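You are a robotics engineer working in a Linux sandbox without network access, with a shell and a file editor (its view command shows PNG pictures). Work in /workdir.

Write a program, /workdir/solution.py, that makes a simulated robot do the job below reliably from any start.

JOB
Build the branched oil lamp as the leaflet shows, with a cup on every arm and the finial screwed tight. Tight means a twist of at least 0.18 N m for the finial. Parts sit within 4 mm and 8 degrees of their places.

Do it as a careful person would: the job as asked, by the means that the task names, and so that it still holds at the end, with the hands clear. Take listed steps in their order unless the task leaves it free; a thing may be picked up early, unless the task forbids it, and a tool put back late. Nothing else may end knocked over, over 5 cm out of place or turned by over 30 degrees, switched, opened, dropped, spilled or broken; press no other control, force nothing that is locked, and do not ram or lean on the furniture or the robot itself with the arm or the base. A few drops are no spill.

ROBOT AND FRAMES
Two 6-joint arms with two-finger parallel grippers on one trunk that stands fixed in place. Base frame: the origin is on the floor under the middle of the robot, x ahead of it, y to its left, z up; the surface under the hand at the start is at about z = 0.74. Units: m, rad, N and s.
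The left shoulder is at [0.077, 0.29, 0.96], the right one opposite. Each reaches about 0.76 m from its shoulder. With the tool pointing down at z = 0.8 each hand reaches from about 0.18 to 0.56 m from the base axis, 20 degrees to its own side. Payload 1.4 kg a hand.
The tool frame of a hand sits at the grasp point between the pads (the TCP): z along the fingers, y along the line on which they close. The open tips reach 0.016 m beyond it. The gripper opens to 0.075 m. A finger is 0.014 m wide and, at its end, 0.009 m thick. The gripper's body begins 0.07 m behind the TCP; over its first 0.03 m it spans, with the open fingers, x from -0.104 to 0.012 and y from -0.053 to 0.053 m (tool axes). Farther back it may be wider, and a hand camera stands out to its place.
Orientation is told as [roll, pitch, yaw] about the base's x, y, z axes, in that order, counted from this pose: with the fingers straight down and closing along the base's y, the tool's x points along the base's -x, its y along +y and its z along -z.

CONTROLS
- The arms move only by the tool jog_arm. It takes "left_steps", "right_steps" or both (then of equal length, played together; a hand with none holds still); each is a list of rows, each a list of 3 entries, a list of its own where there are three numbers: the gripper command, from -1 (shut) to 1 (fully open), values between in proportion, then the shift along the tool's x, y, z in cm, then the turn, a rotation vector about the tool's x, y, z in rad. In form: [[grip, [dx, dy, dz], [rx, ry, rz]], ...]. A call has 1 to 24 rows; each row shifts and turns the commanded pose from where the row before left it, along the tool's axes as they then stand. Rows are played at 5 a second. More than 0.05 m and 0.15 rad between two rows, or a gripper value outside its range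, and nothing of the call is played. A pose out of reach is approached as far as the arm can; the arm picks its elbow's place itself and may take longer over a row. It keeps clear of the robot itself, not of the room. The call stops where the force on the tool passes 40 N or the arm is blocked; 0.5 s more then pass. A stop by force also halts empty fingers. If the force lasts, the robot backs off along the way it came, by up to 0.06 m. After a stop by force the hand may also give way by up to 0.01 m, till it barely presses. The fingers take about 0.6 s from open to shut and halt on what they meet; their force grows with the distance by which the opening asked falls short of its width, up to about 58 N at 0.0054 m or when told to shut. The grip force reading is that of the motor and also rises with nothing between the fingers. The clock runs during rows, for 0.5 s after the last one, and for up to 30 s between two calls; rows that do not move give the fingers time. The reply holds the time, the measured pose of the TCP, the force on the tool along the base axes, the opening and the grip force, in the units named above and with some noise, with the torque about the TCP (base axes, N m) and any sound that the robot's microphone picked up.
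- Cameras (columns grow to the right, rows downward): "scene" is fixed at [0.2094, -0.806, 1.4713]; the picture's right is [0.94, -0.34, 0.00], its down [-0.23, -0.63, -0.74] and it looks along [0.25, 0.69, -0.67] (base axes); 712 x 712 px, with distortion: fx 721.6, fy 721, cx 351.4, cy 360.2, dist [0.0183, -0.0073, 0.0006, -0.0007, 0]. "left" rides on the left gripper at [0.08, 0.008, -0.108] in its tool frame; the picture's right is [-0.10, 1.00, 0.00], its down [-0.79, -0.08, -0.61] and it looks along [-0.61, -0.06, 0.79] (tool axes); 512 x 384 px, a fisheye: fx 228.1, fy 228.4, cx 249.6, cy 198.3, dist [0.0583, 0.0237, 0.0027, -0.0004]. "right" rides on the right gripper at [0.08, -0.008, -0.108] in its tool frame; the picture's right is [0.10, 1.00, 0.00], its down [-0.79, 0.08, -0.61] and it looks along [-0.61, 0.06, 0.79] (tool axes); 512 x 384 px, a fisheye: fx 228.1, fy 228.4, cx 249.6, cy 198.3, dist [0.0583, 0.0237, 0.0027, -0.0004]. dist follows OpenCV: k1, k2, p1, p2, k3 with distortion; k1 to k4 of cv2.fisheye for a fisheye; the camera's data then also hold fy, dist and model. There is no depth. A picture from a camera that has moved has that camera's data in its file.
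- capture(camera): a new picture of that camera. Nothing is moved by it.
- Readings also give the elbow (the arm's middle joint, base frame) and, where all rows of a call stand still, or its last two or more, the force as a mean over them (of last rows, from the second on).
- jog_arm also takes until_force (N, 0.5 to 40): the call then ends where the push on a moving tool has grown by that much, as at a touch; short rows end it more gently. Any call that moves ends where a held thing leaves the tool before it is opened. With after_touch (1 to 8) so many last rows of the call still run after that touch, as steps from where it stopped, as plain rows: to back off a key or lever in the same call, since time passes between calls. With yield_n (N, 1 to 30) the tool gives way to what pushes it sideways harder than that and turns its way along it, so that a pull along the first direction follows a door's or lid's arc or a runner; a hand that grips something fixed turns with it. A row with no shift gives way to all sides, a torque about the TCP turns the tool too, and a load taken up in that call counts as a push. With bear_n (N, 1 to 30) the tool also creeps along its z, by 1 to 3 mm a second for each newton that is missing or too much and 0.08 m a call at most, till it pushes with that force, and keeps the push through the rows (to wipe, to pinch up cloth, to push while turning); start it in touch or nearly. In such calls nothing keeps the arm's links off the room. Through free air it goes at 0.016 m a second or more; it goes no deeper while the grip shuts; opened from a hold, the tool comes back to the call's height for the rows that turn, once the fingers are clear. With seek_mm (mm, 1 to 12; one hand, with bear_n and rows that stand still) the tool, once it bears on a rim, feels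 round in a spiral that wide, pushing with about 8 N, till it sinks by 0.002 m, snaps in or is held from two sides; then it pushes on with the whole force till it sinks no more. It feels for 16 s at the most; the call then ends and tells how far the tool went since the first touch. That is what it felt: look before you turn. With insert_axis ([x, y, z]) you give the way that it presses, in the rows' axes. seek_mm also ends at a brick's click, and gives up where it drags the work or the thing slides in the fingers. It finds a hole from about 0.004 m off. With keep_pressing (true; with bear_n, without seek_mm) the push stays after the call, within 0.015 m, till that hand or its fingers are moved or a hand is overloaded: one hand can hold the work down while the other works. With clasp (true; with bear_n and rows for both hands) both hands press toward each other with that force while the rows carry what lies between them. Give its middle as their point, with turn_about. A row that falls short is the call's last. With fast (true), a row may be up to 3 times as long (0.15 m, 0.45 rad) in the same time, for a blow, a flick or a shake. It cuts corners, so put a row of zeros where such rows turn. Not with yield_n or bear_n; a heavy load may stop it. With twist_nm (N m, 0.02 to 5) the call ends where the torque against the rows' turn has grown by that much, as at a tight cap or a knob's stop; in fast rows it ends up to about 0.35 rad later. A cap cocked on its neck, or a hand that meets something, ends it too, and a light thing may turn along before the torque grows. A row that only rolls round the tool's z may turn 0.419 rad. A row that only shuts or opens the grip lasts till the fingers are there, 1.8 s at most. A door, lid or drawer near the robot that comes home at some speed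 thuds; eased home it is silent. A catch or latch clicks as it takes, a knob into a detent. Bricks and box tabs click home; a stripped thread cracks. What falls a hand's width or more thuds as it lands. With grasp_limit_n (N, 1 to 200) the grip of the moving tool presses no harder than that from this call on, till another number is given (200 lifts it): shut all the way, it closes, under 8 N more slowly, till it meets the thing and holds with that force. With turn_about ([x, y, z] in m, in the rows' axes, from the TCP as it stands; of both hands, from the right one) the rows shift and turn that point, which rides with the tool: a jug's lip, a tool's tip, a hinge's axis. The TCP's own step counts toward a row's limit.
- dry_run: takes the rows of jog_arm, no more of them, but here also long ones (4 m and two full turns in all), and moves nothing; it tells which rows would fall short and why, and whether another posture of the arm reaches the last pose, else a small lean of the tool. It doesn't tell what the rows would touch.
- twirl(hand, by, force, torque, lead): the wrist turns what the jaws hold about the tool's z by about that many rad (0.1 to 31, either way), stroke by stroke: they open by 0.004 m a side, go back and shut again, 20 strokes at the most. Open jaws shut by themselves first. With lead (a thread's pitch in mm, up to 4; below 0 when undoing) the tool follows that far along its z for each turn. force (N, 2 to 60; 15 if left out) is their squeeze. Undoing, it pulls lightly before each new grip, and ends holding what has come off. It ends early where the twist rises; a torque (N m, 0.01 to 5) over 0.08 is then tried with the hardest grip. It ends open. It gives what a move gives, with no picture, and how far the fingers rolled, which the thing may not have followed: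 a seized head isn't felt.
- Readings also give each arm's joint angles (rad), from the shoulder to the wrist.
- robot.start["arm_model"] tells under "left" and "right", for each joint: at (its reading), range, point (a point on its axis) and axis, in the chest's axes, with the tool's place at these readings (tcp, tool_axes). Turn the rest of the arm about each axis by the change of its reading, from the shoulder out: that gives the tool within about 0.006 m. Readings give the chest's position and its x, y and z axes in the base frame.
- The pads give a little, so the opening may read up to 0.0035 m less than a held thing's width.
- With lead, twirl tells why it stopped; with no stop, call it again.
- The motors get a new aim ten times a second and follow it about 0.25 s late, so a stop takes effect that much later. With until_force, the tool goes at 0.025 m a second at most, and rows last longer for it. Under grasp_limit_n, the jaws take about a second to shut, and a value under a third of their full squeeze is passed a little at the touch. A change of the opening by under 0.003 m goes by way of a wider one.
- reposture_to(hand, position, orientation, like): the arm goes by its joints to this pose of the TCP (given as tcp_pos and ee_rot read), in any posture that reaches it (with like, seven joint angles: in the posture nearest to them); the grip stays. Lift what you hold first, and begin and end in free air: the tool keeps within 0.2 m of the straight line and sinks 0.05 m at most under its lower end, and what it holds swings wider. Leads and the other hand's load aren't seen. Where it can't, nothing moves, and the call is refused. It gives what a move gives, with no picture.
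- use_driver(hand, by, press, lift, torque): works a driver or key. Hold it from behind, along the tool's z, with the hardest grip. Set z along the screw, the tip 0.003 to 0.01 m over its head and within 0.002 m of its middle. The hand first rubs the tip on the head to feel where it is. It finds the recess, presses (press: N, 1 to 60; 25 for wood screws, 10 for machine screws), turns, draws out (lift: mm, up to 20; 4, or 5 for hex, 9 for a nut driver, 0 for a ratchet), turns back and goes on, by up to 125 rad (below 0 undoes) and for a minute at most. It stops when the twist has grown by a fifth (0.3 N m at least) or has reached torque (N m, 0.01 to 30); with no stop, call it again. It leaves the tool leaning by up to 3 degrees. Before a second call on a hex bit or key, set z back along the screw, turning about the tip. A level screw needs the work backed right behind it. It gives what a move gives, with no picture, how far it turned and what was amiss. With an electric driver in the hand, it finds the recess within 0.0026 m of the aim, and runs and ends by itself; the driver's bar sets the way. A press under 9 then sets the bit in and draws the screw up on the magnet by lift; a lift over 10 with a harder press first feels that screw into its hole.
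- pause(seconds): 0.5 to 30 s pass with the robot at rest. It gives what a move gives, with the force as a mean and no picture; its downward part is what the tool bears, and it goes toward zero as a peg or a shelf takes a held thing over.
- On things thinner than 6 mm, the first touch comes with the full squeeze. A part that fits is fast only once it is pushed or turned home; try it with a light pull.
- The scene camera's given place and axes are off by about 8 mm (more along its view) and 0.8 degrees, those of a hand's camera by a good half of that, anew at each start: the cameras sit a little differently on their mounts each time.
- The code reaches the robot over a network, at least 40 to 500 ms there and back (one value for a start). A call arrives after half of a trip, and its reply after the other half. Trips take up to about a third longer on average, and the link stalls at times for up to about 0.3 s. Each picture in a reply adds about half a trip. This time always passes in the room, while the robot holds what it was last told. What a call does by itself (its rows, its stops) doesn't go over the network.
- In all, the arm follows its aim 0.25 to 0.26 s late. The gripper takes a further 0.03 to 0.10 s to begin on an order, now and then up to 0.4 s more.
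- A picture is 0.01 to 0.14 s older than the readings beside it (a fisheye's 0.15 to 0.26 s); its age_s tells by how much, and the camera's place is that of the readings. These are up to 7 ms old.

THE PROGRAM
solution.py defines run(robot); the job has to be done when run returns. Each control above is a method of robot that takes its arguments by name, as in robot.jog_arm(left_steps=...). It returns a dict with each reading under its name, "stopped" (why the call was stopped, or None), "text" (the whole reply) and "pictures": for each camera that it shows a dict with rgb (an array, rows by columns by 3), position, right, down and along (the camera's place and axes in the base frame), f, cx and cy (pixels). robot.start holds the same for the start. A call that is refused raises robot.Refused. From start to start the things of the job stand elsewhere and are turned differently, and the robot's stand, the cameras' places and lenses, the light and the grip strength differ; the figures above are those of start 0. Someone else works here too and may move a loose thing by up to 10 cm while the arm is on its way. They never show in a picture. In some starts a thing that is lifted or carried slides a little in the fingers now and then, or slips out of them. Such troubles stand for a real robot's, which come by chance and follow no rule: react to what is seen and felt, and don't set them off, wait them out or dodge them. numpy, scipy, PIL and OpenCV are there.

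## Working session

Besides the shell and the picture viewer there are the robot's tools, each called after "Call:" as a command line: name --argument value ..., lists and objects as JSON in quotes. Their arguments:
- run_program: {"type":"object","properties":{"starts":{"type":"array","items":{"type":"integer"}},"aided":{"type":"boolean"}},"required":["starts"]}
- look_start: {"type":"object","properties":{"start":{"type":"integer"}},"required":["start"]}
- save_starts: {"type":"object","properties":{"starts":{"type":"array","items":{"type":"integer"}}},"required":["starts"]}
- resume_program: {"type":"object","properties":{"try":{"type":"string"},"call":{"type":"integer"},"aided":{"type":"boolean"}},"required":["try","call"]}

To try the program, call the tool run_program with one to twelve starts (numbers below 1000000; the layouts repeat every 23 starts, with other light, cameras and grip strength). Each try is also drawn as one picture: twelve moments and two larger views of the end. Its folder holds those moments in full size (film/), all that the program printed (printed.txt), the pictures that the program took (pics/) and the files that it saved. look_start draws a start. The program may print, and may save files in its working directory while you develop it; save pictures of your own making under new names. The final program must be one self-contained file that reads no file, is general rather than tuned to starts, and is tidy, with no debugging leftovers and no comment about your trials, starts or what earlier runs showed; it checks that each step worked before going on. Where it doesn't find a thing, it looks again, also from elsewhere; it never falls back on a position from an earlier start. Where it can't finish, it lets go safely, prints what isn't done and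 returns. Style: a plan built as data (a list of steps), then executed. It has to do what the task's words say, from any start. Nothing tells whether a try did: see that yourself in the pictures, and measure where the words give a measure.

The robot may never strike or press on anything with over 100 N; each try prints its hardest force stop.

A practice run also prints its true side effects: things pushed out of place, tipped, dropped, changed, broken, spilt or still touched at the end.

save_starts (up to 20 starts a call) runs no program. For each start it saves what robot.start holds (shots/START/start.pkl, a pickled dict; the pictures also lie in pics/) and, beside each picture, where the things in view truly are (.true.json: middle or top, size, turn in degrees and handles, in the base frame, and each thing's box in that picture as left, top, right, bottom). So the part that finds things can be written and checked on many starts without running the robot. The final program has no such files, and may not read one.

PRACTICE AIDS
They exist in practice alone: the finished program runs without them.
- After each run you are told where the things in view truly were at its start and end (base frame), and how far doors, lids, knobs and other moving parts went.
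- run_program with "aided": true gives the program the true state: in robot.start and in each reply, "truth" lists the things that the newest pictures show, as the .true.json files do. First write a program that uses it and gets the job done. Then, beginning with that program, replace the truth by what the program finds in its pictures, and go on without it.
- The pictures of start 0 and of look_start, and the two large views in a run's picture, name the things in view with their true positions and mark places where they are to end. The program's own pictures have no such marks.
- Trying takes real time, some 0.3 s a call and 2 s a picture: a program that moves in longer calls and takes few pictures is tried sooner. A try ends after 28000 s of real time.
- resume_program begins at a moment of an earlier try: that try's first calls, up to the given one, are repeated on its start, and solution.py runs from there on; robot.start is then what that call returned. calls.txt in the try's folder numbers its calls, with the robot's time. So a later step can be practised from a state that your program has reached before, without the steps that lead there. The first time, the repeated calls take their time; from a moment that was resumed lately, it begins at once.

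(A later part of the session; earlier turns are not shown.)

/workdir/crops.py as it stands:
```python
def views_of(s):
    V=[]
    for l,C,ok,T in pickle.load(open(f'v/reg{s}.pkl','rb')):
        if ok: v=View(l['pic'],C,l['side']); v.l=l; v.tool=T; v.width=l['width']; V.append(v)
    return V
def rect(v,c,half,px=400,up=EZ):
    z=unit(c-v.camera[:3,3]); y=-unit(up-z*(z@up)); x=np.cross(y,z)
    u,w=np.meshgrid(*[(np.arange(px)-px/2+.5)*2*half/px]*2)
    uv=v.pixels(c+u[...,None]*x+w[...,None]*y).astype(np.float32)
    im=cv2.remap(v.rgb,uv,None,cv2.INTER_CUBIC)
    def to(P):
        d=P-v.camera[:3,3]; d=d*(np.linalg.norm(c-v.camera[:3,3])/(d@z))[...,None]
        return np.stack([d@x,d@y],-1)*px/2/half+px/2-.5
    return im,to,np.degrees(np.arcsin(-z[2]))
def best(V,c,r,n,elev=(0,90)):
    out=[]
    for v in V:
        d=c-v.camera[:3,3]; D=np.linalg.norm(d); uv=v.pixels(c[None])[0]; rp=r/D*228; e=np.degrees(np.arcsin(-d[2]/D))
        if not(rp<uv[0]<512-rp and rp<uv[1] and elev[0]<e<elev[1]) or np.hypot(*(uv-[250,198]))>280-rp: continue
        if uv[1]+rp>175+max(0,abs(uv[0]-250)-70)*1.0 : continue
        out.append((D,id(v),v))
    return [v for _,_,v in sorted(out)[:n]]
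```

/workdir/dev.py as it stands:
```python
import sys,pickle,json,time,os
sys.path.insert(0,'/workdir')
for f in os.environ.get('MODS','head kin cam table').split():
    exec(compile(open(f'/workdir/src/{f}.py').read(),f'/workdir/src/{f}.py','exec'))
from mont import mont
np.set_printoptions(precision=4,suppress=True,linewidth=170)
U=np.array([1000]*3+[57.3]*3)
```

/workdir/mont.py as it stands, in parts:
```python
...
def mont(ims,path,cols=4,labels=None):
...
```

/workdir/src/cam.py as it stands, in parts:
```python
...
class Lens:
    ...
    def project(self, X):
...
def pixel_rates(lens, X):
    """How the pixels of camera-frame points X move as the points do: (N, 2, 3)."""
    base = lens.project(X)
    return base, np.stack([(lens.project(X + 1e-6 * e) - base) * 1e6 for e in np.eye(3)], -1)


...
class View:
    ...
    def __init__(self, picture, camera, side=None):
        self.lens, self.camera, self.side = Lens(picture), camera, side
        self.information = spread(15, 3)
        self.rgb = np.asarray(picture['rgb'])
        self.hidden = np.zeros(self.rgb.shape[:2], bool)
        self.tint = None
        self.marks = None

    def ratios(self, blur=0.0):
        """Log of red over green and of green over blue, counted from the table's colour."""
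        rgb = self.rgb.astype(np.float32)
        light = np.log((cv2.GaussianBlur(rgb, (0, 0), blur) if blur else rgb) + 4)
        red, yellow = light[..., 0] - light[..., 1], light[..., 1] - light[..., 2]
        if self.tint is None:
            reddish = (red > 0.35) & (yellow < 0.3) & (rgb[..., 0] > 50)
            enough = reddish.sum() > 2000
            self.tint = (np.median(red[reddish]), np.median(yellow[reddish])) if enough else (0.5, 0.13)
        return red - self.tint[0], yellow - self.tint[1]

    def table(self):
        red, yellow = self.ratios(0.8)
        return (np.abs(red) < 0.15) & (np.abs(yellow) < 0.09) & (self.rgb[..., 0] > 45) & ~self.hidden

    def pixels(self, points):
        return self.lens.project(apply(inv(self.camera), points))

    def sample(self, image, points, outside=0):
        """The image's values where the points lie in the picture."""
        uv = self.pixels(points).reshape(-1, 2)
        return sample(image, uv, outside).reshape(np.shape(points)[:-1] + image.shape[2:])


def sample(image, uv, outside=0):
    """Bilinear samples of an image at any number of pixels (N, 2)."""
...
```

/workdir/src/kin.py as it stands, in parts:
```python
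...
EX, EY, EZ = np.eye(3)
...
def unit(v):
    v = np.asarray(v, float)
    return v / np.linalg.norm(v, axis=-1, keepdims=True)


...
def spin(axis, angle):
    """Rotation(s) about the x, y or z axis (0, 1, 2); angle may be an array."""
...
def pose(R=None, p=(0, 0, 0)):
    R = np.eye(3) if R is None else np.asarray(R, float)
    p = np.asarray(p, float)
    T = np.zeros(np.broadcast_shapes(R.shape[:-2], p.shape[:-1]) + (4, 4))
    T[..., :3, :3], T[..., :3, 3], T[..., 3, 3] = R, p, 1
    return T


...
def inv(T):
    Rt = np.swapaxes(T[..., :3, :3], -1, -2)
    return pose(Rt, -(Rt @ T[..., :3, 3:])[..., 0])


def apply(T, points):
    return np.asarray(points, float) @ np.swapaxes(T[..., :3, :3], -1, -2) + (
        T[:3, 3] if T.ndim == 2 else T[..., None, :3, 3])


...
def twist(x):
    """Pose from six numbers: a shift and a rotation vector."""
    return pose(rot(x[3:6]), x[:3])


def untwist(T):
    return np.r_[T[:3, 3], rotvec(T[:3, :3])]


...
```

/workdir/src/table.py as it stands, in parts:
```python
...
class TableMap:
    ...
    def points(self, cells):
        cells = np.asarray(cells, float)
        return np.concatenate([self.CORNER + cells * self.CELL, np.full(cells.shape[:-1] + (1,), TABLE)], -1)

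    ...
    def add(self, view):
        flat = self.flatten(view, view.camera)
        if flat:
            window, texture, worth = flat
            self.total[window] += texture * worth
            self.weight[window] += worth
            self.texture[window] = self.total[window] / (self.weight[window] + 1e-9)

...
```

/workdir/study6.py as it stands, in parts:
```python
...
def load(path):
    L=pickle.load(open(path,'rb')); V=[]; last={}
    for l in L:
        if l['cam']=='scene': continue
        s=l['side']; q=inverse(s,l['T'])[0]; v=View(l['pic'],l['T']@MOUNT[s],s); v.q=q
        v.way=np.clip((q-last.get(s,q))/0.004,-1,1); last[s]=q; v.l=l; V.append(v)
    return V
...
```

```bash
cd /workdir; cat exp/e1.py exp/e2.py; cat mont.py; ls runs runs/*| head -60; ls start0/pics
```

```text
def run(robot):
    L,R=H(robot,'left'),H(robot,'right')
    try:
        def views(h,name,p,yaw,side=True):
            p=np.array(p); f=np.array([np.cos(np.radians(yaw)),np.sin(np.radians(yaw)),0])
            T=from_cam(h.side,20,yaw,p-0.03*f+(0,0,0.11))
            if h.over(T): h.snap(name+' top')
            if side:
                T=from_cam(h.side,65,yaw,p-0.065*f+(0,0,0.045))
                if h.over(T): h.snap(name+' side')
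        R.over(tool(0,0,(0.3,-0.35,0.97))); R.snap('over')
        views(R,'tall',(0.416,-0.326,0.775),-30)
        views(R,'short',(0.441,-0.484,0.755),-30)
        views(R,'bowl',(0.50,-0.40,0.755),0)
        views(R,'finial',(0.585,-0.345,0.755),0)
        views(R,'dish',(0.68,-0.294,0.765),0)
        views(R,'cross',(0.481,-0.2,0.755),0,False)
        views(R,'straight',(0.362,-0.164,0.755),0,False)
        R.over(tool(0,0,(0.3,-0.3,1.0)))
        for z in (1.0,):
            T=from_cam('right',30,45,(0.47,-0.06,1.06)); R.over(T,1.0); R.snap('rodtop')
            T=from_cam('right',65,45,(0.45,-0.08,0.99)); R.over(T,1.0); R.snap('rodtop2')
        R.over(tool(0,0,(0.3,-0.35,1.0)),1.0)
        L.over(tool(0,0,(0.3,0.3,0.97))); L.snap('over')
        views(L,'long',(0.336,0.092,0.745),-20,False)
        views(L,'long2',(0.521,0.146,0.745),-10,False)
        views(L,'cup',(0.461,0.231,0.75),0)
        views(L,'rack',(0.542,0.36,0.77),0)
        views(L,'shortarm',(0.359,0.189,0.75),0,False)
        views(L,'long3',(0.677,0.215,0.745),0,False)
        L.over(tool(0,0,(0.35,0.3,1.0))); L.snap('open')
        for g in (0.5,0,-0.5,-1):
            L.setgrip(g); L.snap('grip %g'%g); print(g,L.width)
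        # leaflet
        L.setgrip(1)
        T=from_cam('left',45,-10,(0.62,0.18,1.0)); L.over(T,1.0); L.snap('leaf')
    finally: save()
def coarse_ok(side,Q,foot):
    F=link_frames(side,Q)
    pts=np.array([[0,0.04,0.01],[0,-0.04,0.01],[0.08,0,-0.108],[0,0.05,-0.07],[0,-0.05,-0.07],[-0.1,0.05,-0.07],[-0.1,-0.05,-0.07],[-0.044,0,-0.17],[-0.044,0,-0.25],[-0.05,0,-0.04],[0.03,0,-0.12]])
    X=np.concatenate([apply(F[5],pts),apply(F[4],np.array([[0.07,0,0]])),apply(F[2],np.array([[0.245,0,0.06],[0.15,0,0.06]]))],-2)
    rod=(np.hypot(X[...,0]-foot[0],X[...,1]-foot[1])<0.08)&(X[...,2]<1.01)
    return not rod.any() and X[...,2].min()>0.825 and X[...,0].max()<0.66 and (X[...,1]*SIGN[side]).min()>-0.2 and X[...,0].min()>0.2
def run(robot):
    L,R=H(robot,'left'),H(robot,'right')
    foot=[t for t in robot.start['truth'] if t['name']=='lamp foot'][0]['centre']
    rng=np.random.default_rng(int(foot[0]*1000))
    try:
        park={'left':tool(0,60,(0.2,0.55,1.05)),'right':tool(0,-60,(0.2,-0.55,1.05))}
        for h in (L,R): h.over(park[h.side],1.05)
        L.snap('scene','scene')
        for h in (L,R):
            n=0
            while n<45:
                T=tool(rng.uniform(-45,45),rng.uniform(-150,150),(rng.uniform(0.25,0.62),SIGN[h.side]*rng.uniform(-0.15,0.5),rng.uniform(0.84,1.02)),rng.uniform(-35,35))
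                q,room=inverse(h.side,T)
                if room<0.1: continue
                C=T@CAM[h.side]; d=C[:3,:3]@unit([0,-0.35,1])
                if d[2]>-0.4: continue
                g=C[:3,3]+d*(TABLE-C[2,3])/d[2]
                if not(0.33<g[0]<0.7 and abs(g[1])<0.5): continue
                q0=inverse(h.side,h.cmd)[0]
                if not coarse_ok(h.side,q0+np.linspace(0.1,1,20)[:,None]*(q-q0),foot): continue
                h.joint(T,hold=2); h.snap('rand'); n+=1
                if n%9==0:
                    for d in ([0,0.004,0,0,0,0.02],[0,-0.004,0,0,0,-0.02],[0.004,0,0,0,0.02,0]):
                        h.line(h.cmd@twist(np.array(d,float)),hold=2); h.snap('small')
            h.over(park[h.side],1.05)
        S=stated_pose(robot.start['pictures']['scene'])
        if S[1,3]<-0.5:
          v=S[:3,2]
          for nm,T in (('a',tool(0,-20,(0.36,-0.42,1.1))),('b',tool(0,70,(0.36,-0.42,1.1))),('c',tool(0,-100,(0.36,-0.42,1.1))),('d',tool(0,-20,(0.36,-0.36,1.1),45)),('e',tool(80,-60,(0.4,-0.55,1.2)))):
            if R.over(T,1.05): R.snap('grip'+nm,'scene')
    finally: save()
import sys,pickle,cv2,numpy as np
def mont(ims,path,cols=4,labels=None):
    ims=[im.copy() for im in ims]
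    h=max(i.shape[0] for i in ims); w=max(i.shape[1] for i in ims)
    rows=(len(ims)+cols-1)//cols
    out=np.zeros((rows*h,cols*w,3),np.uint8)
    for k,im in enumerate(ims):
        y,x=(k//cols)*h,(k%cols)*w
        out[y:y+im.shape[0],x:x+im.shape[1]]=im if im.ndim==3 else im[...,None]
        if labels: cv2.putText(out,str(labels[k]),(x+4,y+16),0,0.55,(0,255,255),1,cv2.LINE_AA)
    cv2.imwrite(path,out[...,::-1])
if __name__=='__main__':
    L=pickle.load(open(sys.argv[1],'rb')); idx=eval(sys.argv[2]) if len(sys.argv)>2 else range(len(L))
    mont([L[i]['pic']['rgb'] for i in idx],'v/m.png',int(sys.argv[3]) if len(sys.argv)>3 else 4,[f"{i} {L[i]['tag']}" for i in idx])
runs:
003_start0
004_start0
005_start0
005_start16
005_start5

runs/003_start0:
calls.txt
film
film.png
pics
printed.txt
solution.py

runs/004_start0:
calls.txt
film
film.png
log.pkl
pics
printed.txt
solution.py

runs/005_start0:
calls.txt
film
film.png
log.pkl
pics
printed.txt
solution.py

runs/005_start16:
calls.txt
film
film.png
log.pkl
pics
printed.txt
solution.py

runs/005_start5:
calls.txt
film
film.png
log.pkl
pics
printed.txt
solution.py
000_left.json
000_left.png
000_right.json
000_right.png
000_scene.json
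000_scene.png
```

View /workdir/start0/pics/000_scene.png

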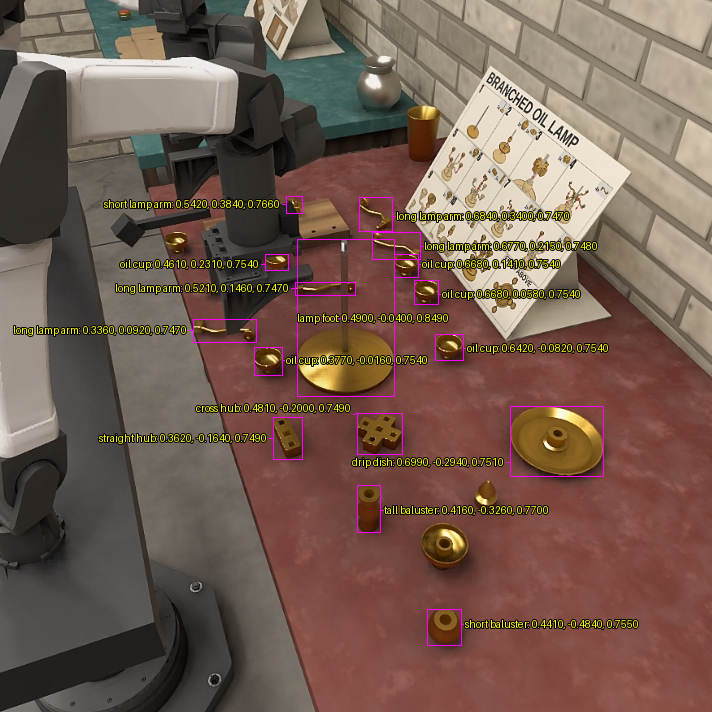

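```bash
cd /workdir; export OMP_NUM_THREADS=1; python3 -c "
import pickle
L=pickle.load(open('runs/004_start0/log.pkl','rb'))
for i,l in enumerate(L): print(i,l['tag'],l['side'],end=' | ')
"; python3 mont.py runs/004_start0/log.pkl "[1,2,4,5,6,8,10,11,14]" 3
```

```text
0 over right | 1 tall top right | 2 tall side right | 3 short top right | 4 short side right | 5 bowl top right | 6 bowl side right | 7 finial side right | 8 dish side right | 9 cross top right | 10 straight top right | 11 rodtop right | 12 rodtop2 right | 13 over left | 14 long top left | 15 cup top left | 16 cup side left | 17 rack side left | 18 shortarm top left | 19 open left | 20 grip 0.5 left | 21 grip 0 left | 22 grip -0.5 left | 23 grip -1 left | 24 leaf left | 
```

View /workdir/v/m.png

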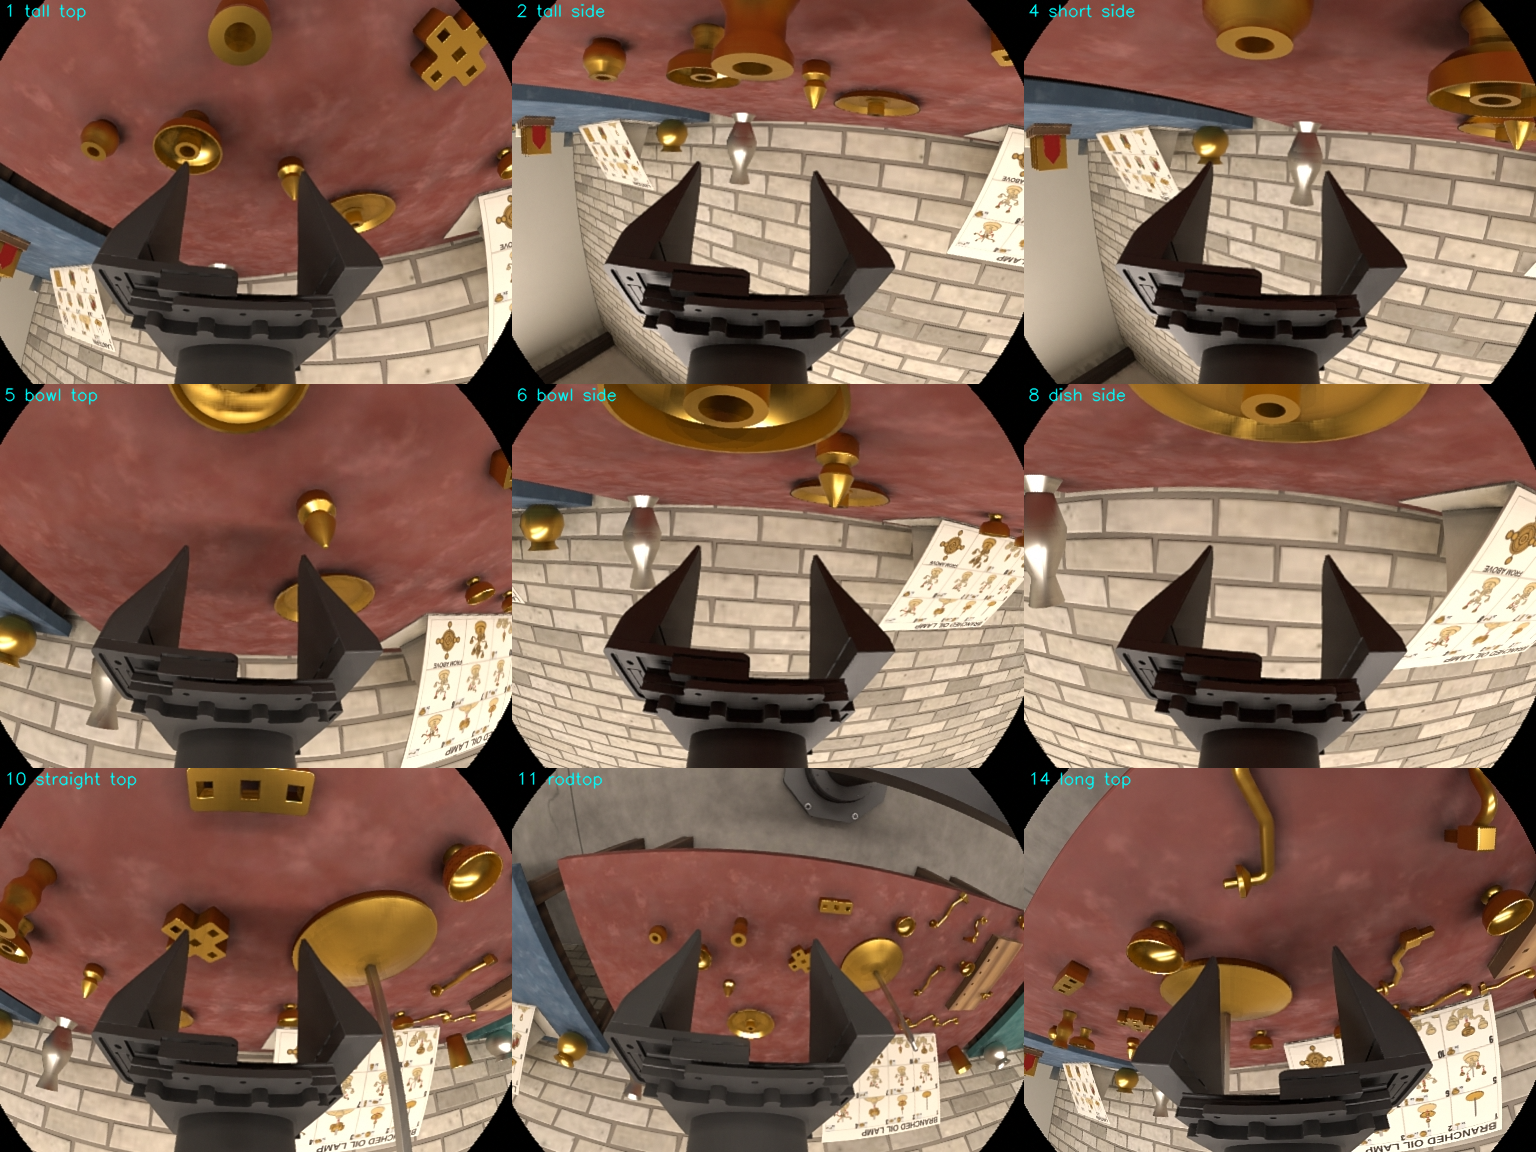

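```bash
cd /workdir; export OMP_NUM_THREADS=1; cat > s7.py <<'E'
exec(open('/workdir/dev.py').read()); exec(open('crops.py').read())
for s in ('0b',0,5,16):
    V=views_of(s); print(s,len(V))
import glob
for s in (0,5,16):
    t=json.load(open(glob.glob(f'shots/{s}/pics/*scene.true.json')[0]))
    if s==0: print(t if isinstance(t,dict) and 0 else str(t)[:900])
    t=t if isinstance(t,list) else t.get('things')
    for e in t: print(s,e['name'],e.get('centre'),e.get('size'),{k:v for k,v in e.items() if k not in('name','centre','size','box')})
E
python3 s7.py | cut -c1-220
```

```text
0b 142
0 119
5 110
16 118
{'time_s': 0.0, 'things': [{'name': 'lamp foot', 'centre': [0.49, -0.04, 0.849], 'size': [0.146, 0.146, 0.218], 'yaw': -90.0, 'tilt': 0, 'foot_top_z': [0.74, 0.958], 'box': [297, 239, 394, 396]}, {'name': 'drip dish', 'c
0 lamp foot [0.49, -0.04, 0.849] [0.146, 0.146, 0.218] {'yaw': -90.0, 'tilt': 0, 'foot_top_z': [0.74, 0.958]}
0 drip dish [0.699, -0.294, 0.751] [0.123, 0.12, 0.022] {'yaw': 126.0, 'tilt': 0, 'foot_top_z': [0.74, 0.762]}
0 short baluster [0.441, -0.484, 0.755] [0.036, 0.036, 0.03] {'yaw': -53.0, 'tilt': 0, 'foot_top_z': [0.74, 0.77]}
0 cross hub [0.481, -0.2, 0.749] [0.058, 0.058, 0.018] {'yaw': -50.0, 'tilt': 0, 'foot_top_z': [0.74, 0.758]}
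0 long lamp arm [0.521, 0.146, 0.747] [0.1, 0.019, 0.049] {'yaw': -10.0, 'tilt': 81, 'foot_top_z': [0.734, 0.76]}
0 oil cup [0.377, -0.016, 0.754] [0.041, 0.041, 0.028] {'yaw': -92.0, 'tilt': 0, 'foot_top_z': [0.74, 0.768]}
0 long lamp arm [0.684, 0.34, 0.747] [0.1, 0.019, 0.049] {'yaw': 108.0, 'tilt': 81, 'foot_top_z': [0.734, 0.76]}
0 oil cup [0.461, 0.231, 0.754] [0.041, 0.041, 0.028] {'yaw': -161.0, 'tilt': 0, 'foot_top_z': [0.74, 0.768]}
0 long lamp arm [0.677, 0.215, 0.748] [0.1, 0.019, 0.049] {'yaw': 133.0, 'tilt': 90, 'foot_top_z': [0.736, 0.759]}
0 oil cup [0.642, -0.082, 0.754] [0.041, 0.041, 0.028] {'yaw': -145.0, 'tilt': 0, 'foot_top_z': [0.74, 0.768]}
0 long lamp arm [0.336, 0.092, 0.747] [0.1, 0.019, 0.049] {'yaw': -26.0, 'tilt': 81, 'foot_top_z': [0.734, 0.76]}
0 oil cup [0.668, 0.058, 0.754] [0.041, 0.041, 0.028] {'yaw': -154.0, 'tilt': 0, 'foot_top_z': [0.74, 0.768]}
0 tall baluster [0.416, -0.326, 0.77] [0.027, 0.027, 0.06] {'yaw': 58.0, 'tilt': 0, 'foot_top_z': [0.74, 0.8]}
0 straight hub [0.362, -0.164, 0.749] [0.058, 0.022, 0.018] {'yaw': -88.0, 'tilt': 0, 'foot_top_z': [0.74, 0.758]}
0 short lamp arm [0.542, 0.384, 0.766] [0.064, 0.019, 0.049] {'yaw': -89.0, 'tilt': 9, 'foot_top_z': [0.739, 0.793]}
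0 oil cup [0.668, 0.141, 0.754] [0.041, 0.041, 0.028] {'yaw': 155.0, 'tilt': 0, 'foot_top_z': [0.74, 0.768]}
5 lamp foot [0.543, -0.008, 0.849] [0.146, 0.146, 0.218] {'yaw': -147.0, 'tilt': 0, 'foot_top_z': [0.74, 0.958]}
5 drip dish [0.591, -0.283, 0.751] [0.123, 0.12, 0.022] {'yaw': 33.0, 'tilt': 0, 'foot_top_z': [0.74, 0.762]}
5 short baluster [0.403, -0.077, 0.755] [0.036, 0.036, 0.03] {'yaw': -14.0, 'tilt': 0, 'foot_top_z': [0.74, 0.77]}
5 cross hub [0.534, -0.436, 0.749] [0.058, 0.058, 0.018] {'yaw': -172.0, 'tilt': 0, 'foot_top_z': [0.74, 0.758]}
5 long lamp arm [0.341, 0.304, 0.747] [0.1, 0.019, 0.049] {'yaw': 117.0, 'tilt': 81, 'foot_top_z': [0.734, 0.76]}
5 oil cup [0.379, -0.162, 0.754] [0.041, 0.041, 0.028] {'yaw': 14.0, 'tilt': 0, 'foot_top_z': [0.74, 0.768]}
5 long lamp arm [0.354, 0.239, 0.747] [0.1, 0.019, 0.049] {'yaw': -17.0, 'tilt': 81, 'foot_top_z': [0.734, 0.76]}
5 oil cup [0.315, -0.021, 0.754] [0.041, 0.041, 0.028] {'yaw': 89.0, 'tilt': 0, 'foot_top_z': [0.74, 0.768]}
5 long lamp arm [0.403, 0.456, 0.748] [0.1, 0.019, 0.049] {'yaw': 54.0, 'tilt': 90, 'foot_top_z': [0.736, 0.759]}
5 oil cup [0.51, 0.16, 0.754] [0.041, 0.041, 0.028] {'yaw': -98.0, 'tilt': 0, 'foot_top_z': [0.74, 0.768]}
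5 long lamp arm [0.656, 0.19, 0.747] [0.1, 0.019, 0.049] {'yaw': 55.0, 'tilt': 81, 'foot_top_z': [0.734, 0.76]}
5 oil cup [0.675, 0.318, 0.754] [0.041, 0.041, 0.028] {'yaw': 154.0, 'tilt': 0, 'foot_top_z': [0.74, 0.768]}
5 tall baluster [0.661, -0.453, 0.77] [0.027, 0.027, 0.06] {'yaw': -77.0, 'tilt': 0, 'foot_top_z': [0.74, 0.8]}
5 straight hub [0.412, -0.385, 0.749] [0.058, 0.022, 0.018] {'yaw': 98.0, 'tilt': 0, 'foot_top_z': [0.74, 0.758]}
5 short lamp arm [0.608, 0.137, 0.747] [0.064, 0.019, 0.049] {'yaw': 164.0, 'tilt': 81, 'foot_top_z': [0.734, 0.76]}
5 oil cup [0.62, -0.153, 0.754] [0.041, 0.041, 0.028] {'yaw': -18.0, 'tilt': 0, 'foot_top_z': [0.74, 0.768]}
16 lamp foot [0.491, -0.166, 0.849] [0.146, 0.146, 0.218] {'yaw': -84.0, 'tilt': 0, 'foot_top_z': [0.74, 0.958]}
16 drip dish [0.554, -0.471, 0.751] [0.123, 0.12, 0.022] {'yaw': 178.0, 'tilt': 0, 'foot_top_z': [0.74, 0.762]}
16 short baluster [0.526, -0.689, 0.755] [0.036, 0.036, 0.03] {'yaw': -53.0, 'tilt': 0, 'foot_top_z': [0.74, 0.77]}
16 cross hub [0.375, -0.566, 0.749] [0.058, 0.058, 0.018] {'yaw': -56.0, 'tilt': 0, 'foot_top_z': [0.74, 0.758]}
16 long lamp arm [0.345, -0.201, 0.747] [0.1, 0.019, 0.049] {'yaw': -81.0, 'tilt': 81, 'foot_top_z': [0.734, 0.76]}
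16 oil cup [0.525, -0.026, 0.754] [0.041, 0.041, 0.028] {'yaw': 84.0, 'tilt': 0, 'foot_top_z': [0.74, 0.768]}
16 long lamp arm [0.489, 0.249, 0.769] [0.1, 0.019, 0.049] {'yaw': 73.0, 'tilt': 2, 'foot_top_z': [0.743, 0.795]}
16 oil cup [0.33, -0.019, 0.754] [0.041, 0.041, 0.028] {'yaw': 174.0, 'tilt': 0, 'foot_top_z': [0.74, 0.768]}
16 long lamp arm [0.403, 0.076, 0.747] [0.1, 0.019, 0.049] {'yaw': -149.0, 'tilt': 81, 'foot_top_z': [0.734, 0.76]}
16 oil cup [0.696, -0.163, 0.754] [0.041, 0.041, 0.028] {'yaw': 54.0, 'tilt': 0, 'foot_top_z': [0.74, 0.768]}
16 long lamp arm [0.668, 0.277, 0.747] [0.1, 0.019, 0.049] {'yaw': -12.0, 'tilt': 81, 'foot_top_z': [0.734, 0.76]}
16 oil cup [0.609, -0.181, 0.754] [0.041, 0.041, 0.028] {'yaw': -171.0, 'tilt': 0, 'foot_top_z': [0.74, 0.768]}
16 tall baluster [0.523, -0.336, 0.77] [0.027, 0.027, 0.06] {'yaw': -40.0, 'tilt': 0, 'foot_top_z': [0.74, 0.8]}
16 straight hub [0.674, -0.465, 0.749] [0.058, 0.022, 0.018] {'yaw': 11.0, 'tilt': 0, 'foot_top_z': [0.74, 0.758]}
16 short lamp arm [0.643, 0.012, 0.747] [0.064, 0.019, 0.049] {'yaw': 102.0, 'tilt': 81, 'foot_top_z': [0.734, 0.76]}
16 oil cup [0.66, -0.076, 0.754] [0.041, 0.041, 0.028] {'yaw': -131.0, 'tilt': 0, 'foot_top_z': [0.74, 0.768]}
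```

```bash
cd /workdir; export OMP_NUM_THREADS=1; cat > s7.py <<'E'
exec(open('/workdir/dev.py').read()); exec(open('crops.py').read())
ims=[]
def ortho(v,c,yaw,hx=0.06,hy=0.036,k=6400,up=EZ):
    x=np.array([np.cos(yaw),np.sin(yaw),0]); y=np.cross(up,x) if up is EZ else EZ
    u,w=np.meshgrid(np.arange(-hx,hx,1/k),np.arange(hy,-hy,-1/k))
    im=cv2.remap(v.rgb,v.pixels(c+u[...,None]*x+w[...,None]*y).astype(np.float32),None,cv2.INTER_CUBIC)
    for a in np.arange(-hx,hx,0.01):
        for b in np.arange(-0.03,0.031,0.01): cv2.circle(im,(int((a+hx)*k),int((hy-b)*k)),1,(255,255,255),-1)
    return im
for s,c,yaw in (('0b',(0.336,0.092,0.747),-26),('0b',(0.521,0.146,0.747),-10),(5,(0.403,0.456,0.748),54),(5,(0.354,0.239,0.747),-17),(5,(0.608,0.137,0.747),164),(16,(0.403,0.076,0.747),-149)):
    V=views_of(s); c=np.array(c); b=best(V,c,0.04,1,(50,90)) or best(V,c,0.04,1,(35,90))
    print(s,np.linalg.norm(b[0].camera[:3,3]-c),unit(b[0].camera[:3,3]-c)); ims.append(ortho(b[0],c,np.radians(yaw)))
mont(ims,'v/m.png',2)
E
python3 s7.py
```

```text
0b 0.3005290433453888 [-0.1841  0.4378  0.88  ]
0b 0.22560345201194118 [-0.2157  0.6009  0.7697]
5 0.2915710325276391 [-0.2891 -0.0821  0.9538]
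5 0.28614528924658755 [-0.2321 -0.5717  0.7869]
5 0.29459303733273373 [-0.298   0.291   0.9091]
16 0.2429893184956705 [-0.0744  0.6295  0.7735]
```

View /workdir/v/m.png

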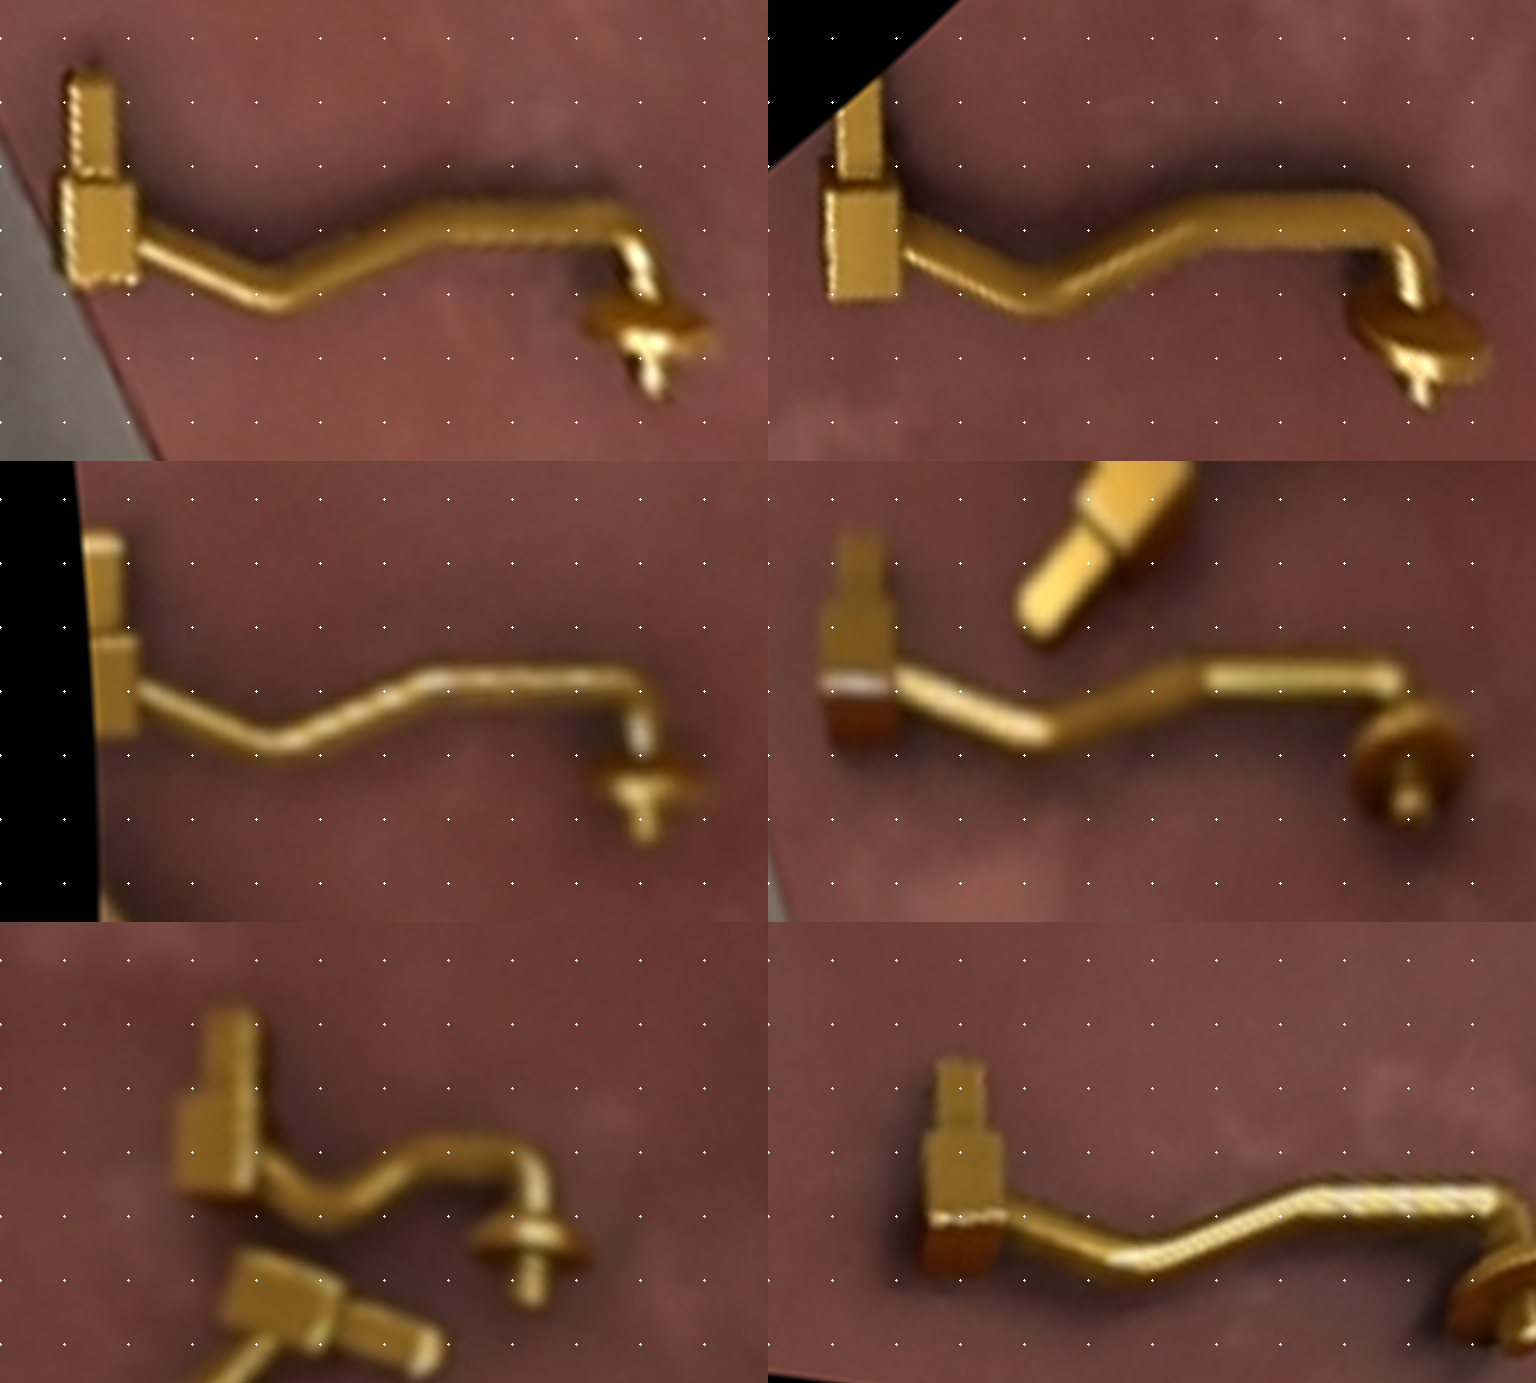

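```bash
cd /workdir; export OMP_NUM_THREADS=1
sed -i 's/view\.camera/view.at/g; s/v\.camera/v.at/g; s/self\.camera/self.at/g' src/cam.py src/table.py study6.py crops.py s7.py
cat > src/head.py <<'E'
import numpy as np
import cv2
from numpy.lib.stride_tricks import sliding_window_view
from scipy import fft, ndimage, sparse
from scipy.optimize import least_squares
from scipy.sparse.linalg import spsolve
from scipy.spatial import ConvexHull, cKDTree
from scipy.spatial.transform import Rotation
E
cat > src/shape.py <<'E'


# ---------------------------------------------------------------- shapes

def pieces(length, size):
    return max(int(np.ceil(length / size - 1e-6)), 1)


def steps(length, size):
    """The middles of equal pieces of a length, as fractions of it."""
    n = pieces(length, size)
    return (np.arange(n) + 0.5) / n


class Shape:
    """A rigid form: convex solids, points on its skin, and samples of its edges.

    An edge sample is a point, the edge's direction, and the normals of the two faces that meet there."""
    FACES = 14

    def __init__(self, solids=(), skin=(), edges=()):
        self.solids = np.reshape(solids, (-1, self.FACES, 4))
        self.skin, self.edges = np.reshape(skin, (-1, 3)), np.reshape(edges, (-1, 4, 3))
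        self.sharp = (self.edges[:, 2] * self.edges[:, 3]).sum(1) < 0.5
        self.middle = (self.skin.min(0) + self.skin.max(0)) / 2 if len(self.skin) else np.zeros(3)
        self.radius = np.linalg.norm(self.skin - self.middle, axis=1).max(initial=0.0)

    def __add__(self, other):
        return Shape(np.vstack([self.solids, other.solids]), np.vstack([self.skin, other.skin]),
                     np.vstack([self.edges, other.edges]))

    def placed(self, T):
        edges = self.edges @ T[:3, :3].T
        edges[:, 0] += T[:3, 3]
        return Shape(self.solids @ inv(T), apply(T, self.skin), edges)

    def depth(self, points):
        """About how far the points lie outside (below zero: inside)."""
        return (points @ self.solids[:, :, :3].reshape(-1, 3).T + self.solids[:, :, 3].ravel()).reshape(
            points.shape[:-1] + self.solids.shape[:2]).max(-1).min(-1)

    def hides(self, points, eye, margin=0.0):
        """Which points the shape hides from the eye."""
        normals, level = self.solids[:, :, :3], self.solids[:, :, 3] - margin
        a = (points @ normals.reshape(-1, 3).T).reshape((-1,) + level.shape) + level
        b = normals @ eye + level
        t = a / (a - b + 1e-12)
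        enter, leave = np.where(a > 0, t, 0).max(-1), np.where(b > 0, t, 1).min(-1)
        return ((enter < leave) & ~((a > 0) & (b > 0)).any(-1)).any(-1)

    def tidied(self):
        """The shape without the edges and skin that lie inside it."""
        outward = self.edges[:, 0] + 0.0003 * unit(self.edges[:, 2] + self.edges[:, 3])
        return Shape(self.solids, self.skin[self.depth(self.skin) > -0.001], self.edges[self.depth(outward) > 0])


def hull_planes(corners):
    planes = ConvexHull(corners).equations
    planes = planes[np.unique(planes.round(5) + 0.0, axis=0, return_index=True)[1]]
    return planes[np.arange(Shape.FACES) % len(planes)]


def edge_samples(a, b, first, second):
    s = steps(np.linalg.norm(b - a), 0.002)[:, None]
    return np.stack(np.broadcast_arrays(a + s * (b - a), unit(b - a), first, second), 1)


def convex(corners, grain=0.004):
    """The convex solid that these corners span."""
    hull, skin, edges = ConvexHull(corners), [], []
    for face, (corner_ids, neighbours) in enumerate(zip(hull.simplices, hull.neighbors)):
        triangle, normal = hull.points[corner_ids], hull.equations[face, :3]
        n = pieces(np.linalg.norm(triangle - np.roll(triangle, 1, 0), axis=1).max(), grain)
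        skin.append(np.array([(i, j, n - i - j) for i in range(n + 1) for j in range(n + 1 - i)]) @ triangle / n)
        for k, other in enumerate(neighbours):
            if other > face and normal @ hull.equations[other, :3] < 0.999:
                edges.append(edge_samples(triangle[k - 1], triangle[k - 2], normal, hull.equations[other, :3]))
    skin = np.vstack([hull.points[hull.vertices]] + skin)
    keep = np.unique(np.round(skin / grain), axis=0, return_index=True)[1]
    return Shape(hull_planes(corners), skin[keep], np.vstack(edges))


def box(x, y, z, grain=0.004):
    """A box from its spans in mm; a single number is a width about zero."""
    spans = [(-s / 2, s / 2) if np.isscalar(s) else s for s in (x, y, z)]
    return convex(np.stack(np.meshgrid(*spans), -1).reshape(-1, 3) / 1000, grain)


def outline(corners, z, hole=False):
    """The edges along a polygon (mm, anticlockwise) that bounds a top face, or a hole in it."""
    corners = np.c_[corners, np.full(len(corners), z)] / 1000
    return Shape(edges=np.vstack([edge_samples(a, b, EZ, unit(np.cross(b - a, EZ)) * (-1 if hole else 1))
                                  for a, b in zip(corners, np.roll(corners, -1, 0))]))


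def square_hole(x, y, side, z):
    return outline(np.array([(-1, -1), (1, -1), (1, 1), (-1, 1)]) * side / 2 + (x, y), z, hole=True)


def turned(profile, grain=0.004):
    """A solid of revolution about z from its profile: (radius, height) in mm, from below round to the top."""
    profile = np.array(profile, float) / 1000
    slope = unit(np.diff(profile, axis=0))
    normal = np.c_[slope[:, 1], -slope[:, 0]]
    n = 4 * max(pieces(2 * np.pi * profile[:, 0].max(), 0.012), 6)
    angles, half = np.arange(n) * 2 * np.pi / n, np.pi / n

    def ring(rz, angles):
        return np.c_[rz[0] * np.cos(angles), rz[0] * np.sin(angles), np.full(len(angles), rz[1])]

    solids, skin, edges = [], [], []
    for k, (a, b) in enumerate(zip(profile[:-1], profile[1:])):
        if k and slope[k - 1] @ normal[k] > 0:
            edges.append(np.stack([ring(a, angles), ring((1, 0), angles + np.pi / 2),
                                   ring(normal[k - 1], angles), ring(normal[k], angles)], 1))
        if slope[k, 1] > 0.05:
            for s in steps(np.linalg.norm(b - a), 0.002):
                edges.append(np.stack([ring(a + s * (b - a), angles), ring(slope[k], angles),
                                       ring(normal[k], angles - half), ring(normal[k], angles + half)], 1))
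            if b[1] > profile[:k + 1, 1].max():
                solids.append(hull_planes(np.vstack([ring(p, np.arange(12) * np.pi / 6) for p in (a, b)])))
        for s in np.linspace(0, 1, pieces(np.linalg.norm(b - a), grain), endpoint=False):
            at = a + s * (b - a)
            skin.append(ring(at, 2 * np.pi * steps(2 * np.pi * at[0], grain)))
    return Shape(solids, np.vstack(skin + [(0, 0, profile[-1, 1])]), np.vstack(edges))


def tube(a, b, radius):
    """A round bar in the xz plane between two points (x, z), in mm."""
    along = np.subtract(b, a)
    bar = turned([(radius, 0), (radius, np.hypot(*along))])
    return bar.placed(pose(spin(1, np.arctan2(*along)), (a[0] / 1000, 0, a[1] / 1000)))
E
cat > src/fit.py <<'E'


# ---------------------------------------------------------------- fitting shapes to pictures

class Sighting:
    """A shape in a picture. Its pose in the camera is a chain of uncertain poses, some of them inverted."""

    def __init__(self, view, shape, chain, blockers=(), brass=True):
        self.view, self.shape, self.chain, self.blockers, self.brass = view, shape, chain, blockers, brass
        self.support, self.count = 0.0, 0

    def links(self):
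        return [inv(link.at) if inverted else link.at for link, inverted in self.chain]

    def relative(self):
        T = np.eye(4)
        for link in self.links():
            T = T @ link
        return T

    def choose(self, most=260):
        """Picks the edge samples that the camera should see: outlines and sharp creases."""
        T, edges, lens = self.relative(), self.shape.edges, self.view.lens
        eye = inv(T)[:3, 3]
        facing = np.einsum('nki,ni->nk', edges[:, 2:], unit(eye - edges[:, 0]))
        rim = facing[:, 0] * facing[:, 1] < 0
        index = np.nonzero(rim | (self.shape.sharp & (facing.min(1) > 0.2)))[0]
        index = index[sample(self.view.clear, lens.project(apply(T, edges[index, 0]))) > 0.9]
        index = index[np.linspace(0, len(index) - 1, min(len(index), 2 * most)).astype(int)]
        outward = unit(edges[index, 2] + edges[index, 3])
        keep = ~self.shape.hides(edges[index, 0] + 0.0004 * outward, eye)
        index, outward = index[keep], outward[keep]
        for shape, at in self.blockers:
            back = inv(at) @ self.view.at
            keep = ~shape.hides(apply(back @ T, edges[index, 0] + 0.001 * outward), back[:3, 3], 0.0007)
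            index, outward = index[keep], outward[keep]
        self.index, self.outward, self.rim = index, outward, rim[index]

    def search(self, reach):
        """Looks across each chosen edge, this many pixels each way, for the edge in the picture."""
        T, edges, lens = self.relative(), self.shape.edges[self.index], self.view.lens
        at, rates = pixel_rates(lens, apply(T, edges[:, 0]))
        along, out = (np.einsum('nij,nj->ni', rates, d @ T[:3, :3].T) for d in (edges[:, 1], self.outward))
        across = unit(along[:, ::-1] * (1, -1) + 1e-9)
        across *= np.where((across * out).sum(1) < 0, -1, 1)[:, None]
        offsets = np.arange(-np.ceil(reach) - 2, np.ceil(reach) + 2.1, 0.5)
        line = (at[:, None] + offsets[:, None] * across[:, None]).reshape(-1, 2)
        shade = sample(self.view.shades, line).reshape(len(at), len(offsets), 4)
        offset, self.strength, self.bare = locate_edges(shade, offsets, reach, self.rim & self.brass)
        self.across, self.found = across, at + offset[:, None] * across
        self.share = np.minimum(np.linalg.norm(along, axis=1) * 0.002 / 3, 1)

    def misses(self):
        """How far (pixels) the model's edges lie from the found ones, and the rates of that for each link."""
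        links, X = self.links(), self.shape.edges[self.index, 0]
        inner = []
        for link in links[::-1]:
            inner.append(X)
            X = apply(link, X)
        at, rates = pixel_rates(self.view.lens, X)
        row, J = np.einsum('ni,nij->nj', self.across, rates), []
        for (_, inverted), link, local in zip(self.chain, links, inner[::-1]):
            if inverted:
                J.append(-np.c_[row, np.cross(apply(link, local), row)])
            row = row @ link[:3, :3]
            if not inverted:
                J.append(np.c_[row, np.cross(local, row)])
        return ((at - self.found) * self.across).sum(1), J


def locate_edges(shade, offsets, reach, outline):
    """The likeliest edge on each line of samples: its offset, its strength, and whether brass ends there."""
    rise = shade[:, 2:] - shade[:, :-2]
    offsets, n = offsets[1:-1], np.arange(len(shade))
    brass = shade[..., 3]
    bare = outline & (brass[:, len(offsets) // 2:].min(1) < 0.3) & (brass[:, :len(offsets) // 2 + 2].max(1) > 0.6)
    score = np.where(bare[:, None], np.maximum(-rise[..., 3], 0), np.linalg.norm(rise[..., :3], axis=-1))
    peak = (score[:, 1:-1] >= score[:, :-2]) & (score[:, 1:-1] > score[:, 2:]) & (np.abs(offsets[1:-1]) <= reach)
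    rank = np.sqrt(score[:, 1:-1]) * peak * np.exp(-(offsets[1:-1] / reach) ** 2)
    k = rank.argmax(1) + 1
    low, top, high = score[n, k - 1], score[n, k], score[n, k + 1]
    fraction = np.clip((low - high) / (2 * (low + high) - 4 * top - 1e-9), -0.5, 0.5)
    return offsets[k] + 0.5 * fraction, top * peak[n, k - 1], bare


def fit(sightings, reaches=(5, 3, 2)):
    """Moves all uncertain poses of the sightings till the edges agree; updates what is known of them."""
    unknowns = list({id(link): link for s in sightings for link, _ in s.chain}.values())
    place = {id(link): slice(6 * k, 6 * k + 6) for k, link in enumerate(unknowns)}
    priors = [link.at for link in unknowns]
    for reach in reaches:
        for s in sightings:
            s.choose()
            s.search(reach)
        for scale in (reach / 2, reach / 3, reach / 4):
            H, pull = np.zeros((6 * len(unknowns),) * 2), np.zeros(6 * len(unknowns))
            for link, prior in zip(unknowns, priors):
                k = place[id(link)]
                H[k, k], pull[k] = link.information, link.information @ untwist(inv(prior) @ link.at)
            for s in sightings:
                miss, rates = s.misses()
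                J = np.zeros((len(miss), len(pull)))
                for (link, _), rate in zip(s.chain, rates):
                    J[:, place[id(link)]] += rate
                trust = np.clip(s.strength / np.where(s.bare, 0.12, 0.08), 0, 1) ** 2
                weight = s.share * trust / (1 + (miss / scale) ** 2) ** 2 / np.where(s.bare, 0.7, 0.8) ** 2
                H += J.T @ (J * weight[:, None])
                pull += J.T @ (miss * weight)
                s.count, s.support = len(miss), (trust * (np.abs(miss) < 0.9)).sum() / max(len(miss), 1)
            step = -np.linalg.solve(H, pull)
            for link in unknowns:
                link.at = link.at @ twist(step[place[id(link)]])
    doubt = np.linalg.inv(H)
    for link in unknowns:
        link.information = np.linalg.inv(doubt[place[id(link)], place[id(link)]])
E
python3 - <<'E'
s=open('/workdir/src/cam.py').read()
s=s.replace('''        self.marks = None

''','''        self.marks = None

    @cached_property
    def clear(self):
        """One where the picture shows the room, away from its border and the gripper."""
        lit = cv2.morphologyEx((self.rgb.max(-1) > 12).astype(np.uint8), cv2.MORPH_CLOSE, np.ones((9, 9), np.uint8))
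        return cv2.erode(lit * ~self.hidden, np.ones((5, 5), np.uint8), borderValue=0).astype(np.float32)

    @cached_property
    def shades(self):
        """Red, green and blue from zero to one, and how much like brass each pixel is."""
        rgb = cv2.GaussianBlur(self.rgb.astype(np.float32), (0, 0), 0.5) / 255
        return np.dstack([rgb, self.brass])

    @cached_property
    def brass(self):
        red, yellow = self.ratios(0.5)
        return np.clip(yellow / 0.7, 0, 1)

''')
open('/workdir/src/cam.py','w').write(s)
s=open('/workdir/src/head.py').read()
open('/workdir/src/head.py','w').write('from functools import cached_property\n\n'+s)
s=open('/workdir/dev.py').read()
open('/workdir/dev.py','w').write(s.replace("head kin cam table","head kin cam table shape fit"))
E
cat > s7.py <<'E'
exec(open('/workdir/dev.py').read()); exec(open('crops.py').read())
V=views_of('0b'); ims=[]
def side(v,c,hx,hz,k):
    d=c-v.at[:3,3]; d[2]=0; x=np.cross(unit(d),EZ)
    u,w=np.meshgrid(np.arange(-hx,hx,1/k),np.arange(hz-0.005,-0.005,-1/k))
    im=cv2.remap(v.rgb,v.pixels(c+u[...,None]*x+w[...,None]*EZ).astype(np.float32),None,cv2.INTER_CUBIC)
    for a in np.arange(-0.03,0.031,0.01):
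        for b in np.arange(0,0.07,0.01): cv2.circle(im,(int((a+hx)*k),int((hz-0.005-b)*k)),1,(255,255,255),-1)
    return im
for c,r in (((0.416,-0.326),0.02),((0.441,-0.484),0.02),((0.512,-0.385),0.03),((0.59,-0.335),0.02),((0.377,-0.016),0.02),((0.461,0.231),0.02)):
    c=np.array(c+(0.74,)); b=best(V,c+(0,0,0.02),r,1,(0,22)) or best(V,c+(0,0,0.02),r,1,(0,35))
    v=b[0]; print(np.linalg.norm(v.at[:3,3]-c),unit(v.at[:3,3]-c)); ims.append(side(v,c,0.036,0.072,7000))
mont(ims,'v/m.png',3)
E
python3 s7.py
```

```text
0.4615477015284123 [-0.2433  0.9384  0.2454]
0.23094138652466548 [-0.3734  0.854   0.3623]
0.2033947020098695 [-0.773   0.4829  0.4113]
0.18485251091772403 [-0.8837 -0.3175  0.3439]
0.3857146916340903 [0.3157 0.8597 0.4015]
0.5430400163978133 [-0.014  -0.9186  0.3949]
```

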